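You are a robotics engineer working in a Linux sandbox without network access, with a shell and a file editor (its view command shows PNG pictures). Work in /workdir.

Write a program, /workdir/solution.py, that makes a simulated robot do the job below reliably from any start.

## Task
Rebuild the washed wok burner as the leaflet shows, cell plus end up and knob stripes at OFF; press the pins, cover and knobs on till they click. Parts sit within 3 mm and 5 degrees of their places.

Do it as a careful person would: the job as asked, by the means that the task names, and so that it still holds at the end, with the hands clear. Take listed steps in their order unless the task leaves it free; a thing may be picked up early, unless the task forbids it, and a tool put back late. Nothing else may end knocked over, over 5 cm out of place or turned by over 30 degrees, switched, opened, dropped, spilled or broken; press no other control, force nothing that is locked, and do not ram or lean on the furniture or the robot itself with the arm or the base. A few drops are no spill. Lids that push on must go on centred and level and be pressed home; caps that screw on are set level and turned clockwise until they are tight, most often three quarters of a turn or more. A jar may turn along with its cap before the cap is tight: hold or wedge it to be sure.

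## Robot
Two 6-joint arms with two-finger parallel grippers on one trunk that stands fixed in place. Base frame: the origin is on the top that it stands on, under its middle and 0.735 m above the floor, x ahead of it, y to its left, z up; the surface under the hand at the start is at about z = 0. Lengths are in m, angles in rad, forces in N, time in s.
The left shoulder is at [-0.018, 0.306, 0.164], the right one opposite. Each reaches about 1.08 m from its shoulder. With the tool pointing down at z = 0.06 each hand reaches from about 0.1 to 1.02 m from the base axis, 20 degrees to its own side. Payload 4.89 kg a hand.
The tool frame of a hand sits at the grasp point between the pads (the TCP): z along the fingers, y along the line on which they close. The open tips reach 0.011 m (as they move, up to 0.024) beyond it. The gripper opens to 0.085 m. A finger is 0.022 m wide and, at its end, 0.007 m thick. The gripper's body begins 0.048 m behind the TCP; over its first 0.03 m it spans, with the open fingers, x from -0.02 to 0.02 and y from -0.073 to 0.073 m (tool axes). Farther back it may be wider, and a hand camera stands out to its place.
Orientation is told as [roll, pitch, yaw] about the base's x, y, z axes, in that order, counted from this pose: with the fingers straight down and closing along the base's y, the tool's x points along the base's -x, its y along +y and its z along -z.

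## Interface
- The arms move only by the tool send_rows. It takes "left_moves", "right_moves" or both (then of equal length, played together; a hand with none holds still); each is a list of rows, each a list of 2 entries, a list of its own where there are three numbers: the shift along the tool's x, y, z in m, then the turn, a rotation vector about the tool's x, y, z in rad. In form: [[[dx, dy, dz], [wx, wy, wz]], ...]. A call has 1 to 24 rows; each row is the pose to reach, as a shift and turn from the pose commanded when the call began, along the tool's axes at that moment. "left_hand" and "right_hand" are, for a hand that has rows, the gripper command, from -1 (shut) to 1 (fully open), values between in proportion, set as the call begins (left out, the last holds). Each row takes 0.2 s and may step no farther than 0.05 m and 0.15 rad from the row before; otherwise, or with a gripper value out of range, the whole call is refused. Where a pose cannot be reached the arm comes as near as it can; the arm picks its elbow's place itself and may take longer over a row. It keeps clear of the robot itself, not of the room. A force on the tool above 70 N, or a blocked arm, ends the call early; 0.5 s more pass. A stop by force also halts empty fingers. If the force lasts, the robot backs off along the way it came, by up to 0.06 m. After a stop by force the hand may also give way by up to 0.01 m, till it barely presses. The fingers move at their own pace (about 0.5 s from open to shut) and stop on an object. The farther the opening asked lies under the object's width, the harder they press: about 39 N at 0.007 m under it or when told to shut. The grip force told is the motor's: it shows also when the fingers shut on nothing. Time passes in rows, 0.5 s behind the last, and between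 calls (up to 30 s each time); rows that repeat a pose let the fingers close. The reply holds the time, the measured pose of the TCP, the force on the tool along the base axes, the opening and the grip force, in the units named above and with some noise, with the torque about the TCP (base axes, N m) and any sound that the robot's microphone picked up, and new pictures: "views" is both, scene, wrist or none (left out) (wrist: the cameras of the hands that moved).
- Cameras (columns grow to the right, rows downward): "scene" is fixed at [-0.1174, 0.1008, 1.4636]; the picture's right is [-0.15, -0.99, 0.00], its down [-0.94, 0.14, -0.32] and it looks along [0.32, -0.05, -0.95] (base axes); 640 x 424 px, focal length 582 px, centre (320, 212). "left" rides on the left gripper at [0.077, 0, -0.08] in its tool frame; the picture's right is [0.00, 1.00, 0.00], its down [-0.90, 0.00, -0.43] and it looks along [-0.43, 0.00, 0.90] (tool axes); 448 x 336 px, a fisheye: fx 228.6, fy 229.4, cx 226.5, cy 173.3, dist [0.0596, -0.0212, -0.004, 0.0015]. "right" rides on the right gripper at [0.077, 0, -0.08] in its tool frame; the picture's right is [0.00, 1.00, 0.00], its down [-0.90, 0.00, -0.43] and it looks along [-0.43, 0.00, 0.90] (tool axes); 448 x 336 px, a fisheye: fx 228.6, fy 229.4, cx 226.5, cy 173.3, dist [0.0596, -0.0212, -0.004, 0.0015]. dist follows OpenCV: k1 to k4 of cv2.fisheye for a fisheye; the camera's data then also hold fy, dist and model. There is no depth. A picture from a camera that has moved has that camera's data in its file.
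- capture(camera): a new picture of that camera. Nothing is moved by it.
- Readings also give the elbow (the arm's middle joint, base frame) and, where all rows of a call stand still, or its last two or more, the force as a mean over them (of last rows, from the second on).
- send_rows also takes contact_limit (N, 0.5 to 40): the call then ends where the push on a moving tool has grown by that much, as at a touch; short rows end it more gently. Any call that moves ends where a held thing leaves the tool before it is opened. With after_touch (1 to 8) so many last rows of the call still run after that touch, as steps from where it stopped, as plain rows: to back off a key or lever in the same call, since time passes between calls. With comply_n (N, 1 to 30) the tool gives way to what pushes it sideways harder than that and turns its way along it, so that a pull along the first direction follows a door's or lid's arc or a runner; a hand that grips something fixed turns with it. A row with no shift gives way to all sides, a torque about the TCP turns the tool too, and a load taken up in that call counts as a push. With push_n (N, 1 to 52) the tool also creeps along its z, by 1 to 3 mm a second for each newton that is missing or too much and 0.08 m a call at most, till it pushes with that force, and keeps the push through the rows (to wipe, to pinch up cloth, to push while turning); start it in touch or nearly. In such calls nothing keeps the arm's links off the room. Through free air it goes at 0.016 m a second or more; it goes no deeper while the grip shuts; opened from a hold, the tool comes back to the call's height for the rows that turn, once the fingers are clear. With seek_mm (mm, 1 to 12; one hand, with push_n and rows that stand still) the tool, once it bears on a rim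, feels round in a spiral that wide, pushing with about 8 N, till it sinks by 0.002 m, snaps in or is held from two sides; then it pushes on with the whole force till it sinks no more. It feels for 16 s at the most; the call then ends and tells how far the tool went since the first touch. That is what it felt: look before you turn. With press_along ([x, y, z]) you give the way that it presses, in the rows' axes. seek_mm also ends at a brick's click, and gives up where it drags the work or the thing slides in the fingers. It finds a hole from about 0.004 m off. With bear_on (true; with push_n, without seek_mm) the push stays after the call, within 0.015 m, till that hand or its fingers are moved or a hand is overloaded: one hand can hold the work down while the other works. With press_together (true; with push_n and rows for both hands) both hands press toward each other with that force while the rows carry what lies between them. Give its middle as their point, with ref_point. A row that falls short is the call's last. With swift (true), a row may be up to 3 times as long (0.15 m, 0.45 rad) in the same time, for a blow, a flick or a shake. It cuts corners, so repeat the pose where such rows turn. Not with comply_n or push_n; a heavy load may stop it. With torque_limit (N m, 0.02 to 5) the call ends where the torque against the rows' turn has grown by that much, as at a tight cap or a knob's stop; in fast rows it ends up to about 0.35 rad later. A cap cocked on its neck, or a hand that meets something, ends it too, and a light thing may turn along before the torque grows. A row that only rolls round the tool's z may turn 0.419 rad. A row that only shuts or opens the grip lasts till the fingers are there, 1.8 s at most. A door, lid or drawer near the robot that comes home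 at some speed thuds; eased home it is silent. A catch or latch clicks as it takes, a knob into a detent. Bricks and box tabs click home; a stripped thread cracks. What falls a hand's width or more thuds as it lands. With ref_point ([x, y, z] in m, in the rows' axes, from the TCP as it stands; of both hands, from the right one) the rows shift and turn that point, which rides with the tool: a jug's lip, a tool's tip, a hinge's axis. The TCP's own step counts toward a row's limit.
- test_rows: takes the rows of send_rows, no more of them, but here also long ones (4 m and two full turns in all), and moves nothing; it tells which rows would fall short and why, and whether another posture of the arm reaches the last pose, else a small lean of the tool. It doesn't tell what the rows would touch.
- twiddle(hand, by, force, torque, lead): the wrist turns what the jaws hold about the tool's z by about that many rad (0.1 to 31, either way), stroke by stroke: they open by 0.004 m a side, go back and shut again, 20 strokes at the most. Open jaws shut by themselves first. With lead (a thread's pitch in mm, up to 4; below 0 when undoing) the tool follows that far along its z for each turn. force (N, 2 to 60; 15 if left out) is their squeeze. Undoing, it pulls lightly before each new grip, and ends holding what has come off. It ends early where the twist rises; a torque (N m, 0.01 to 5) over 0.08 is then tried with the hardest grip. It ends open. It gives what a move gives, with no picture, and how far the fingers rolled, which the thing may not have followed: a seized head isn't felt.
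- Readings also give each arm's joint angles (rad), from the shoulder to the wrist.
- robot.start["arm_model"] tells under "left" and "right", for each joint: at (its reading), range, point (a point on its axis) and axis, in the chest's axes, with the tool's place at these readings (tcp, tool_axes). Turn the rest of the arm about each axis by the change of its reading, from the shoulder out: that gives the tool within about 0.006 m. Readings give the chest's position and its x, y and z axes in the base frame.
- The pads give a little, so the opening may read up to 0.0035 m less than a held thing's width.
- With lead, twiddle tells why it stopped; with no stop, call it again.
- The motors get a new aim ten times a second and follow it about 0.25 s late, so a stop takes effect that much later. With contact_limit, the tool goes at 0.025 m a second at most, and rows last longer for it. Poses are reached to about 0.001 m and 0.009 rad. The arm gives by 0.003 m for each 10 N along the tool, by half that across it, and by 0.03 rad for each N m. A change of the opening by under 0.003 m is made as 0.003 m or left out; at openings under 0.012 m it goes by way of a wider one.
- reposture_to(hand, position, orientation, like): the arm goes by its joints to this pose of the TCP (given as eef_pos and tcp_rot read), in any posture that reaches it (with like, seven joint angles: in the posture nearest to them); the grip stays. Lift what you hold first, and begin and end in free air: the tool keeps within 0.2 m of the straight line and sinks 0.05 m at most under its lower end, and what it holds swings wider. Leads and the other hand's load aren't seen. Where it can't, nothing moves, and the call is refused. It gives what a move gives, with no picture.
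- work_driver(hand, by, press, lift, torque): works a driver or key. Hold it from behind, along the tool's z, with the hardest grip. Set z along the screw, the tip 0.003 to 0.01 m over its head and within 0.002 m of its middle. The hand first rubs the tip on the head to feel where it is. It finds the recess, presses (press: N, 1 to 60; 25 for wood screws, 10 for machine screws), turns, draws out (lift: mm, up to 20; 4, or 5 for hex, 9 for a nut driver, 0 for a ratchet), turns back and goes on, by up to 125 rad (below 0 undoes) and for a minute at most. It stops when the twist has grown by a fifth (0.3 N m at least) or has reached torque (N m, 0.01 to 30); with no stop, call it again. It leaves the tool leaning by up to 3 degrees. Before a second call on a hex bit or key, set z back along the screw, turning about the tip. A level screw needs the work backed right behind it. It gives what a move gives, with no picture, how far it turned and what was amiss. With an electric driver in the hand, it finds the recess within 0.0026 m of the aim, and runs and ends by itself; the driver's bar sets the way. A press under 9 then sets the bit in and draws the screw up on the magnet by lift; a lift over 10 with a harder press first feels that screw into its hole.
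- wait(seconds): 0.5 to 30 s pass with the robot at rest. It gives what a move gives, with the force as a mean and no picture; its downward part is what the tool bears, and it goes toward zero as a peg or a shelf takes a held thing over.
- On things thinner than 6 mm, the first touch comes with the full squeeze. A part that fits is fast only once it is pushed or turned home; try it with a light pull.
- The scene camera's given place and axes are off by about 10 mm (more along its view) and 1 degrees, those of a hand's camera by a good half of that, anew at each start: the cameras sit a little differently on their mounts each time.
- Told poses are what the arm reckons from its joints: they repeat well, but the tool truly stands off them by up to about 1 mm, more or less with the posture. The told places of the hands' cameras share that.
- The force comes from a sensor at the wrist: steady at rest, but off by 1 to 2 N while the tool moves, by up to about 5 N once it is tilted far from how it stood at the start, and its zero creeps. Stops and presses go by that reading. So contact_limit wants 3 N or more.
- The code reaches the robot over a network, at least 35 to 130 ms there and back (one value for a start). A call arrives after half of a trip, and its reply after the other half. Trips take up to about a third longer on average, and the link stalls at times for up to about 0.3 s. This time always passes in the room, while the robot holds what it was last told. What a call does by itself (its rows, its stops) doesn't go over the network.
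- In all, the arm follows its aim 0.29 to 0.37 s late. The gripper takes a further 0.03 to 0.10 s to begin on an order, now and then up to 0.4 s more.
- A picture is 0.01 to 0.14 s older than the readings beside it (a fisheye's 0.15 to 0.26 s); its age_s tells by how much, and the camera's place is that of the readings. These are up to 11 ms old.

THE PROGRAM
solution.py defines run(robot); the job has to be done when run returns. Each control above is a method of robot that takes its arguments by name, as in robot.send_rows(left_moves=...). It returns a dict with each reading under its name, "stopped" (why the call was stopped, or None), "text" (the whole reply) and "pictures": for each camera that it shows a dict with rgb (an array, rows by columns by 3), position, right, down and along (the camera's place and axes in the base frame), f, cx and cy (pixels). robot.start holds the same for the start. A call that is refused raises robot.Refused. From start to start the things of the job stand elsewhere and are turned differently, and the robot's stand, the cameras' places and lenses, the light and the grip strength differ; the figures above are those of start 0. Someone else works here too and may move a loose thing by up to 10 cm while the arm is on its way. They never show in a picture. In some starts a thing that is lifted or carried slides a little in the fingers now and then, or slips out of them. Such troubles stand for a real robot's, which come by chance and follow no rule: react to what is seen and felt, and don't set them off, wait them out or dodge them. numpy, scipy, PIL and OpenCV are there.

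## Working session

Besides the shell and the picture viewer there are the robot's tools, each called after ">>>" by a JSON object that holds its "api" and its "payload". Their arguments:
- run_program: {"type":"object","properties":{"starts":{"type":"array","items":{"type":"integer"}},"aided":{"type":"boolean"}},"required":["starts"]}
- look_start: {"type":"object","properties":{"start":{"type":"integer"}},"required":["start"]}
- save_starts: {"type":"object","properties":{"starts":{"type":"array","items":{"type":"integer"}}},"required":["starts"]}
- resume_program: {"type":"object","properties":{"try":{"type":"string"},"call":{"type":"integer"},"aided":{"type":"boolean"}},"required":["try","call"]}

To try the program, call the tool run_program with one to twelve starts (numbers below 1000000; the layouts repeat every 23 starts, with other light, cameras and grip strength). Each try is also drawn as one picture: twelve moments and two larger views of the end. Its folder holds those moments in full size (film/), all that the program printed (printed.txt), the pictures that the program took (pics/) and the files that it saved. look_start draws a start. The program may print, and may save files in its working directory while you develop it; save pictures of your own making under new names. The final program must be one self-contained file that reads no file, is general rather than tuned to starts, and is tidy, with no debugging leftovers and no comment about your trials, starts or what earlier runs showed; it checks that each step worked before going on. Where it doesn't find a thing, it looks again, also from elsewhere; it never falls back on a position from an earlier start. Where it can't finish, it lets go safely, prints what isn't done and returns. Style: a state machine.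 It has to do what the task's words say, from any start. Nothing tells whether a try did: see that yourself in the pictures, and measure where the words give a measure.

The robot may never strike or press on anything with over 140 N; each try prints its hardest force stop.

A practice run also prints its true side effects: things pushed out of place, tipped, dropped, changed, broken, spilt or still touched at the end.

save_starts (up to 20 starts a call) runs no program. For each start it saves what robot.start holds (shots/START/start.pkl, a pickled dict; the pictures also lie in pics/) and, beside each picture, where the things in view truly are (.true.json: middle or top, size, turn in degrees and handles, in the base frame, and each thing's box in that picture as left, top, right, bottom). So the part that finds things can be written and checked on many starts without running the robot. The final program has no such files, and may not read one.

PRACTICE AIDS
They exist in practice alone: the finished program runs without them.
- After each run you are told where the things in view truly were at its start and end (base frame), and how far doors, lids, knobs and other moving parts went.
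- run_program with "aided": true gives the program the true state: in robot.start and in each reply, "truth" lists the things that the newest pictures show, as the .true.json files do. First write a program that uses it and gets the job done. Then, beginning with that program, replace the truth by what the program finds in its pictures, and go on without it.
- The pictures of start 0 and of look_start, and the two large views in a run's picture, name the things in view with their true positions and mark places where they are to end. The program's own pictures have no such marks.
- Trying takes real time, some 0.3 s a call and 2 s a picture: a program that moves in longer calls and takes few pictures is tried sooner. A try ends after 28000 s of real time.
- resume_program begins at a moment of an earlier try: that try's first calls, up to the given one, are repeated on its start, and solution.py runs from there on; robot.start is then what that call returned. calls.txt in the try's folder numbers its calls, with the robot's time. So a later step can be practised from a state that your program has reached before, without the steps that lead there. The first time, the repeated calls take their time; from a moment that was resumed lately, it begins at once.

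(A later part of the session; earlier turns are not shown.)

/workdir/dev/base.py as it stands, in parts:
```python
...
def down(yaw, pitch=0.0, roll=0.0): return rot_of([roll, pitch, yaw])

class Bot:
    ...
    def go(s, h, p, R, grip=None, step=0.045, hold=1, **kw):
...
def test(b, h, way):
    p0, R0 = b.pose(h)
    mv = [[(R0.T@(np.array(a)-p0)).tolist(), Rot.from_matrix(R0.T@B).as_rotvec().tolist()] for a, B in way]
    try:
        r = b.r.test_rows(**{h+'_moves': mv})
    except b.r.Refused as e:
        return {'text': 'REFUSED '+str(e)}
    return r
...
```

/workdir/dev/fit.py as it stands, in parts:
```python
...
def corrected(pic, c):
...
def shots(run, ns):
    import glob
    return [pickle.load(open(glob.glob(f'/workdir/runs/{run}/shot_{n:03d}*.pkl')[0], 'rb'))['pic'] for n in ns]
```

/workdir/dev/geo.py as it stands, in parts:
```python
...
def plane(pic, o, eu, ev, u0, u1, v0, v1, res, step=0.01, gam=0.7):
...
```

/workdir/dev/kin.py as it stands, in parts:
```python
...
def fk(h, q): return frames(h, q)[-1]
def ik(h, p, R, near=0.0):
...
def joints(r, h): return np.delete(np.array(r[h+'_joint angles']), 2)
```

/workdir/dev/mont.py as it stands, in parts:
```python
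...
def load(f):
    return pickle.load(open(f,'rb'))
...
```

View /workdir/pics/a.png

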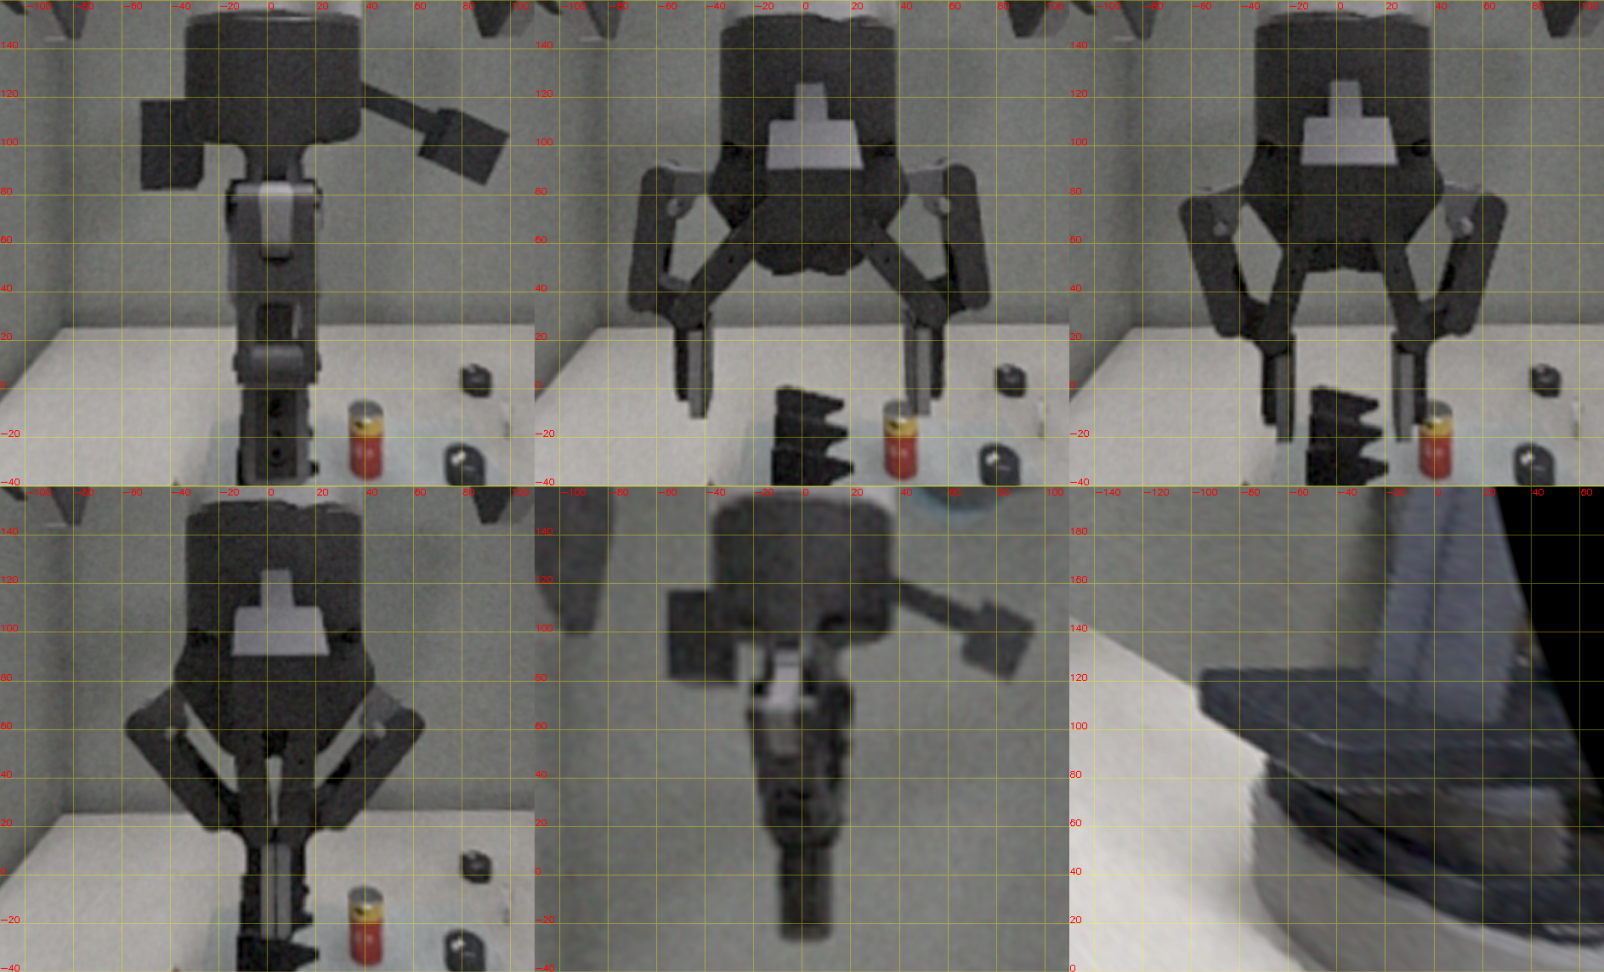

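```bash
cd /workdir; cat > dev/t.py <<'EOF'
import sys; sys.path.insert(0,'/workdir/dev')
from fit import *
prm,cal=pickle.load(open('/workdir/dev/c2.pkl','rb'))
pics=[corrected(p,cal) for p in shots('006_start1',range(1,44))]
def side(n,c,hw,z0,z1,res,step=0.005):
    p=pics[n-1]; d=np.array([c[0],c[1],0])-p['position']; d[2]=0; d/=np.linalg.norm(d)
    return plane(p,[c[0],c[1],0],[d[1],-d[0],0],[0,0,1],-hw,hw,z0,z1,res,step)
a=-0.0175
ims=[plane(pics[n-1],[0.449,-0.238,0],[np.cos(a),np.sin(a),0],[0,0,1],-0.045,0.045,0,0.075,0.00017,0.005) for n in (26,27,28)]
r2=[side(26,[0.53,-0.054],0.015,-0.005,0.07,0.00017),side(28,[0.364,-0.193],0.03,-0.0,0.075,0.00017),side(34,[0.53,-0.054],0.015,-0.005,0.07,0.00017),side(38,[0.349,-0.062],0.03,-0.01,0.065,0.00017),side(38,[0.277,-0.036],0.03,-0.01,0.065,0.00017),side(31,[0.401,-0.346],0.025,-0.02,0.055,0.00017)]
def row(l):
    h=min(i.shape[0] for i in l); return np.hstack([i[:h] for i in l])
A,B=row(ims),row(r2); w=max(A.shape[1],B.shape[1])
cv2.imwrite('/workdir/pics/a.png',np.vstack([np.pad(x,((0,0),(0,w-x.shape[1]),(0,0))) for x in (A,B)]))
EOF
python3 dev/t.py
```

```text
(no output)
```

View /workdir/pics/a.png

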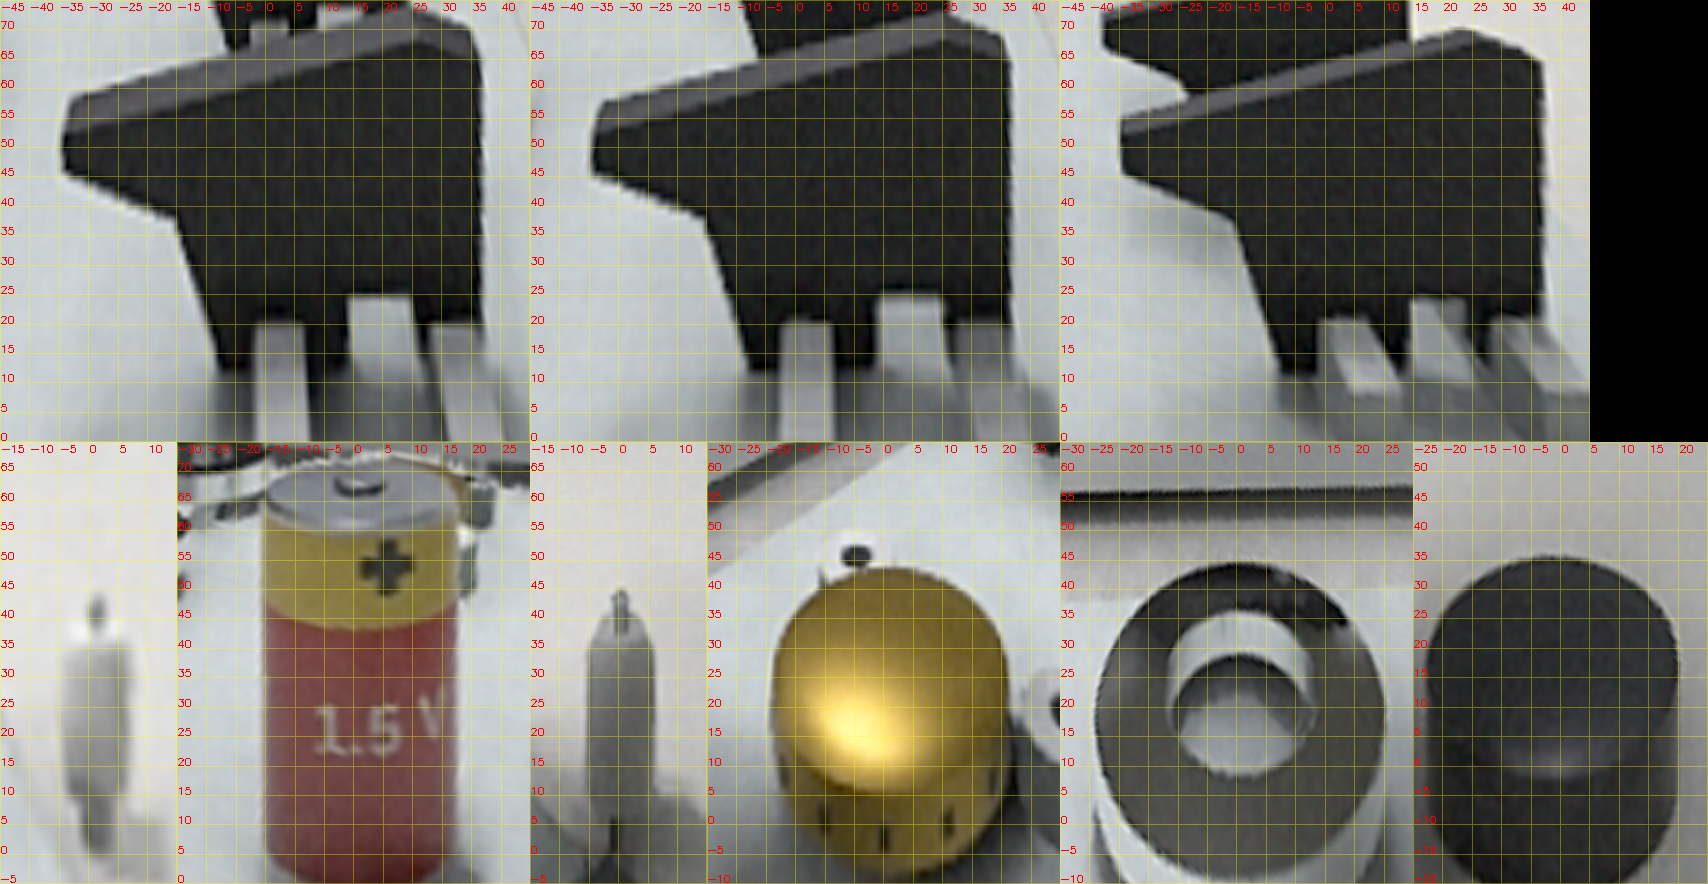

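```bash
cd /workdir
cat > dev/m5.py <<'EOF'
def run(robot):
    b = Bot(robot); rng = np.random.default_rng(1); data = []
    def goq(h, q):
        q0 = joints(b.last, h); n = int(np.abs(q-q0).max()/0.3)+1
        for i in range(1, n+1): b.go(h, *fk(h, q0+(q-q0)*i/n), hold=0)
    def probe(h, p, R, kind):
        q0 = joints(b.last, h)
        qs = [ik(h, np.array(p)+[0, 0, dz], R) for dz in np.linspace(0.22, 0, 16)] if kind != 'far' else [ik(h, np.array(p)+np.array([0.5, -0.5, 0.7])*dz, R) for dz in np.linspace(0.18, 0, 16)]
        qs = [q for q in qs if q is not None]
        if len(qs) < 10 or abs(qs[0][5]) > 3 or abs(qs[-1][5]) > 3: return 0
        path = [q0+(qs[0]-q0)*i/8 for i in range(1, 8)] + qs
        t = test(b, h, [fk(h, q) for q in path])['text']
        data.append((kind, h, path, joints(b.last, 'left' if h == 'right' else 'right'), t, b.last[h+'_width'])); return 1
    def lean(yaw, a, d): return Rot.from_rotvec([a*math.cos(d), a*math.sin(d), 0]).as_matrix() @ down(yaw)
    b.go('right', [0.45, -0.3, 0.35], down(0)); b.go('left', [0.45, 0.25, 0.35], down(0))
    for g in (1, -0.3):
        b.go('left', [0.45, 0.25, 0.35], down(0), grip=g, hold=4); n = 0
        while n < 130:
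            d = rng.uniform(0.12, 0.26); a = rng.uniform(-1.3, 0.9)
            p = [0.06+d*math.cos(a), 0.42+d*math.sin(a), rng.uniform(0.02, 0.06)]
            n += probe('left', p, lean(rng.uniform(-3, 3), rng.choice([0, 0.25, 0.45, 0.7]), a+1.57+rng.uniform(-1, 1)), 'self')
    n = 0
    while n < 80:
        d = rng.uniform(0.06, 0.17); a = rng.uniform(-1.2, 1.2)
        n += probe('left', [d*math.cos(a), d*math.sin(a), rng.uniform(0.02, 0.06)], lean(rng.uniform(-3, 3), rng.choice([0, 0.25]), rng.uniform(-3, 3)), 'trunk')
    for q in ([0.2, -0.2, 1.6, 1.4, 1.57, 0], [-0.7, -0.5, 1.4, 0.9, 1.57, 0], [-1.5, -0.3, 0.8, 0.5, 1.57, 0]):
        goq('left', np.array(q)); n = 0
        b.go('right', [0.42, -0.1, 0.3], down(0))
        while n < 60:
            d = rng.uniform(0.1, 0.28); a = rng.uniform(-1.3, 0.3)
            p = [0.06+d*math.cos(a), 0.42+d*math.sin(a), rng.uniform(0.02, 0.06)]
            n += probe('right', p, lean(rng.uniform(-1, 3), rng.choice([0, 0.25]), rng.uniform(-3, 3)), 'far')
    pickle.dump(data, open('probe.pkl', 'wb'))
EOF
cat dev/base.py dev/kin.py dev/m5.py > solution.py
```

```text
(no output)
```

>>> {"api": "run_program", "payload": {"starts": [1]}}

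```text
start 1: the program ran to its end; ended at 78 s after 535 calls; force stops 0; side effects: none; picture: runs/008_start1/film.png
truly, at the start (base frame, m): wok burner case middle [0.304, 0.161, 0.05], turned -93.0 degrees; blue drip pan middle [0.428, 0.45, 0.01], turned -90.0 degrees; burner head middle [0.221, 0.39, 0.022], turned 22.0 degrees; brass flame ring middle [0.171, 0.562, 0.008], turned -143.0 degrees; brass centre burner middle [0.349, -0.062, 0.019], turned -116.0 degrees; red cell middle [0.364, -0.193, 0.039], turned -91.0 degrees; wok support arm middle [0.453, -0.043, 0.04], turned -1.0 degrees; wok support arm middle [0.452, -0.091, 0.04], turned -1.0 degrees; wok support arm middle [0.451, -0.139, 0.04], turned -1.0 degrees; wok support arm middle [0.45, -0.187, 0.04], turned -1.0 degrees; wok support arm middle [0.449, -0.235, 0.04], turned -1.0 degrees; chrome bezel middle [0.277, -0.036, 0.02], turned -91.0 degrees; chrome bezel middle [0.276, -0.108, 0.02], turned -91.0 degrees; cell cover middle [0.401, -0.346, 0.011], turned -71.0 degrees; white spark pin middle [0.53, -0.054, 0.022], turned -50.0 degrees; black gas knob middle [0.227, -0.18, 0.018], turned -65.0 degrees
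truly, at the end (base frame, m): wok burner case middle [0.304, 0.161, 0.05], turned -93.0 degrees; blue drip pan middle [0.428, 0.45, 0.01], turned -90.0 degrees; burner head middle [0.221, 0.39, 0.022], turned 22.0 degrees; brass flame ring middle [0.171, 0.562, 0.008], turned -143.0 degrees; brass centre burner middle [0.349, -0.062, 0.019], turned -116.0 degrees; red cell middle [0.364, -0.193, 0.039], turned -91.0 degrees; wok support arm middle [0.453, -0.043, 0.04], turned -1.0 degrees; wok support arm middle [0.452, -0.091, 0.04], turned -1.0 degrees; wok support arm middle [0.451, -0.139, 0.04], turned -1.0 degrees; wok support arm middle [0.45, -0.187, 0.04], turned -1.0 degrees; wok support arm middle [0.449, -0.235, 0.04], turned -1.0 degrees; chrome bezel middle [0.277, -0.036, 0.02], turned -91.0 degrees; chrome bezel middle [0.276, -0.108, 0.02], turned -91.0 degrees; cell cover middle [0.401, -0.346, 0.011], turned -71.0 degrees; white spark pin middle [0.53, -0.054, 0.022], turned -50.0 degrees; black gas knob middle [0.227, -0.18, 0.018], turned -65.0 degrees
```

```bash
cd /workdir; python3 -c "
import pickle,re,collections
d=pickle.load(open('runs/008_start1/probe.pkl','rb'))
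c=collections.Counter((x[0],re.sub(r'[-\d., \[\]]+',' ',x[4])[:130]) for x in d)
for k,v in c.most_common(30): print(v,k)
print([x[4] for x in d[:4]])
"
```

```text
153 ('self', 'every row is in reach')
128 ('far', 'right hand would fall short: row (row : the arm would meet the other arm; short by m and rad; no clear posture reaches the last po')
86 ('self', "left hand would fall short: row (row : the arm would meet the robot's body; short by m and rad; no clear posture reaches the last ")
56 ('trunk', 'every row is in reach')
30 ('far', 'every row is in reach')
19 ('far', 'right hand would fall short: row (row : the arm would meet the other arm; short by m and rad; another posture of the arm reaches t')
11 ('trunk', 'left hand would fall short: row (row : joint at its end ( is at the shoulder); short by m and rad; another posture of the arm reac')
9 ('self', 'left hand would fall short: row (row : joint at its end ( is at the shoulder); short by m and rad; another posture of the arm reac')
9 ('self', "left hand would fall short: row (row : the arm would meet the robot's body; short by m and rad; another posture of the arm reaches")
9 ('trunk', "left hand would fall short: row (row : the arm would meet the robot's body; short by m and rad; no clear posture reaches the last ")
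3 ('self', 'left hand would fall short: row (row : joint at its end ( is at the shoulder); short by m and rad; no clear posture reaches the la')
3 ('far', "right hand would fall short: row (row : the arm would meet the robot's body; short by m and rad; no clear posture reaches the last")
2 ('trunk', 'left hand would fall short: row (row : joint at its end ( is at the shoulder); short by m and rad; no clear posture reaches the la')
1 ('trunk', 'left hand would fall short: row (row : the arm would meet the other arm; short by m and rad; another posture of the arm reaches th')
1 ('trunk', 'left hand would fall short: row (row : the arm would meet the other arm; short by m and rad; no clear posture reaches the last pos')
["left hand would fall short: row 13, 14, 15, 16, 17, 18, 19, 20, 21, 22, 23 (row 13: the arm would meet the robot's body; short by 0.016 m and 0.0 rad; no clear posture reaches the last pose from here; it does with the tool turned by [-0.244, 0.122, 0.0] rad about the base axes)", "left hand would fall short: row 15, 16, 17, 18, 19, 20, 21, 22, 23 (row 15: the arm would meet the robot's body; short by 0.016 m and 0.0 rad; no clear posture reaches the last pose from here; it does with the tool turned by [0.105, 0.244, 0.0] rad about the base axes)", "left hand would fall short: row 23 (row 23: the arm would meet the robot's body; short by 0.007 m and 0.0 rad; no clear posture reaches the last pose from here; it does with the tool turned by [-0.017, -0.262, -0.052] rad about the base axes)", 'every row is in reach']
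```

```bash
cd /workdir; ls dev runs; cat dev/base.py dev/kin.py
```

```text
dev:
base.py
c1.pkl
c2.pkl
case_fit.py
fit.py
geo.py
kin.py
m1.py
m2.py
m3.py
m4.py
m5.py
mont.py
t.py

runs:
002_start1
004_start0
005_start0
006_start1
007_start4
008_start1
import math, pickle, json
import numpy as np, cv2
from scipy.spatial.transform import Rotation as Rot

R_DOWN = np.diag([-1.0, 1.0, -1.0])
def rot_of(rpy): return Rot.from_euler('xyz', rpy).as_matrix() @ R_DOWN
def rpy_of(R): return Rot.from_matrix(R @ R_DOWN).as_euler('xyz')
def down(yaw, pitch=0.0, roll=0.0): return rot_of([roll, pitch, yaw])

class Bot:
    def __init__(s, robot):
        s.r = robot; s.last = robot.start; s.n = 0
    def pose(s, h):
        return np.array(s.last[h+'_eef_pos']), rot_of(s.last[h+'_tcp_rot'])
    def rows(s, h, way, step=0.045, turn=0.14):
        p0, R0 = s.pose(h); rows = []; p, R = p0, R0
        for q, Q in way:
            q = np.array(q, float)
            rv = Rot.from_matrix(R.T @ Q).as_rotvec()
            n = max(1, int(math.ceil(max(np.linalg.norm(q-p)/step, np.linalg.norm(rv)/turn))))
            for i in range(1, n+1):
                pi = p + (q-p)*i/n; Ri = R @ Rot.from_rotvec(rv*i/n).as_matrix()
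                rows.append((pi, Ri))
            p, R = q, Q
        return rows
    def go(s, h, p, R, grip=None, step=0.045, hold=1, **kw):
        rows = s.rows(h, [(p, R)], step)
        rows += [rows[-1]]*hold
        while rows:
            part, rows = rows[:24], rows[24:]
            p0, R0 = s.pose(h)
            mv = [[(R0.T@(a-p0)).tolist(), Rot.from_matrix(R0.T@B).as_rotvec().tolist()] for a, B in part]
            args = {h+'_moves': mv}
            if grip is not None: args[h+'_hand'] = grip
            args.update(kw)
            s.last = s.r.send_rows(**args)
            if s.last['stopped']:
                print('STOP', s.last['stopped']); break
            if 'out of reach' in s.last['text']:
                print('SHORT', np.round(p,3), [l for l in s.last['text'].split('\n') if 'out of reach' in l]); break
        return s.last
    def shot(s, h, tag=''):
        r = s.r.capture(camera=h)
        pic = r['pictures'][h]
        s.n += 1
        pickle.dump({'pic': pic, 'pose': s.pose(h), 'hand': h, 'truth': r.get('truth'), 'reply': {k:v for k,v in r.items() if k!='pictures'}}, open(f'shot_{s.n:03d}{tag}.pkl', 'wb'))
        return pic
CAM_P = np.array([0.077, 0, -0.08]); CAM_A = np.array([-0.43, 0, 0.903]); CAM_D = np.array([-0.903, 0, -0.43])
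def view_pose(target, dist, R, lift=0.0):
    a = CAM_A*math.cos(lift) - CAM_D*math.sin(lift)
    return np.array(target) - R @ (CAM_P + a*dist)

def test(b, h, way):
    p0, R0 = b.pose(h)
    mv = [[(R0.T@(np.array(a)-p0)).tolist(), Rot.from_matrix(R0.T@B).as_rotvec().tolist()] for a, B in way]
    try:
        r = b.r.test_rows(**{h+'_moves': mv})
    except b.r.Refused as e:
        return {'text': 'REFUSED '+str(e)}
    return r
def peek(b, h, target, dist, yaw, pitch=0.0, lift=0.0, zmin=0.12, safe=0.2, roll=0.0):
    R = down(yaw, pitch, roll); p = view_pose(target, dist, R, lift)
    p[2] = max(p[2], zmin)
    p0, R0 = b.pose(h)
    if np.linalg.norm(p-p0) > 0.06 or np.abs(R-R0).max() > 0.3:
        z = max(safe, p[2], p0[2])
        way = [([p0[0], p0[1], z], R0), ([p[0], p[1], z], R), (p, R)]
    else: way = [(p, R)]
    t = test(b, h, way)['text']
    if 'every row' not in t:
        print('skip', target, yaw, pitch, t[:150]); return
    for q, Q in way[:-1]: b.go(h, q, Q, hold=0)
    b.go(h, p, R, hold=3); b.shot(h); print(b.n, target, yaw, pitch)
BASE_XY = (0.06, 0.42); SHOULDER_Z = 0.164; UPPER, FORE, WRIST, HAND, SIDE = 0.425, 0.392, 0.100, 0.242, 0.134
MIRROR = {'left': np.diag([1.0, 1.0, 1.0]), 'right': np.diag([1.0, -1.0, 1.0])}
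def rx(a): c, s = math.cos(a), math.sin(a); return np.array([[1, 0, 0], [0, c, -s], [0, s, c]])
def ry(a): c, s = math.cos(a), math.sin(a); return np.array([[c, 0, s], [0, 1, 0], [-s, 0, c]])
def rz(a): c, s = math.cos(a), math.sin(a); return np.array([[c, -s, 0], [s, c, 0], [0, 0, 1]])
def frames(h, q):
    R1 = rz(-q[0]); o = np.array([*BASE_XY, SHOULDER_Z])
    R2 = R1 @ ry(q[1]); e = o + R2[:, 2]*UPPER
    R3 = R1 @ ry(q[1]+q[2]); w = e + R3[:, 2]*FORE
    R4 = R1 @ ry(q[1]+q[2]-q[3]); w3 = w + R4 @ [WRIST, -SIDE, 0]
    R5 = R4 @ rx(q[4]-math.pi/2); R6 = R5 @ rz(q[5]) @ R_DOWN
    M = MIRROR[h]
    return [(M@p, M@R) for p, R in ((o, R1), (o, R2), (e, R3), (w, R4), (w3, R5))] + [(M@(w3+R6[:, 2]*HAND), M@R6@M)]
def fk(h, q): return frames(h, q)[-1]
def ik(h, p, R, near=0.0):
    M = MIRROR[h]; p = M@np.asarray(p, float); R = M@R@M
    w3 = p - R[:, 2]*HAND - [*BASE_XY, SHOULDER_Z]
    d = math.hypot(w3[0], w3[1])
    if d < SIDE+0.003: return None
    q0 = -(math.atan2(w3[1], w3[0]) + math.asin(SIDE/d))
    A = rz(q0) @ R @ R_DOWN
    th = math.atan2(A[0, 2], A[2, 2]); ps = math.asin(-A[1, 2]); q5 = math.atan2(A[1, 0], A[1, 1])
    f = math.sqrt(d*d-SIDE*SIDE) - WRIST*math.cos(th); z = w3[2] + WRIST*math.sin(th)
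    c = (f*f+z*z-UPPER**2-FORE**2)/(2*UPPER*FORE)
    if abs(c) >= 1: return None
    q2 = math.acos(c); q1 = math.atan2(f, z) - math.atan2(FORE*math.sin(q2), UPPER+FORE*c)
    return np.array([q0, q1, q2, q1+q2-th, ps+math.pi/2, q5])
def joints(r, h): return np.delete(np.array(r[h+'_joint angles']), 2)
```

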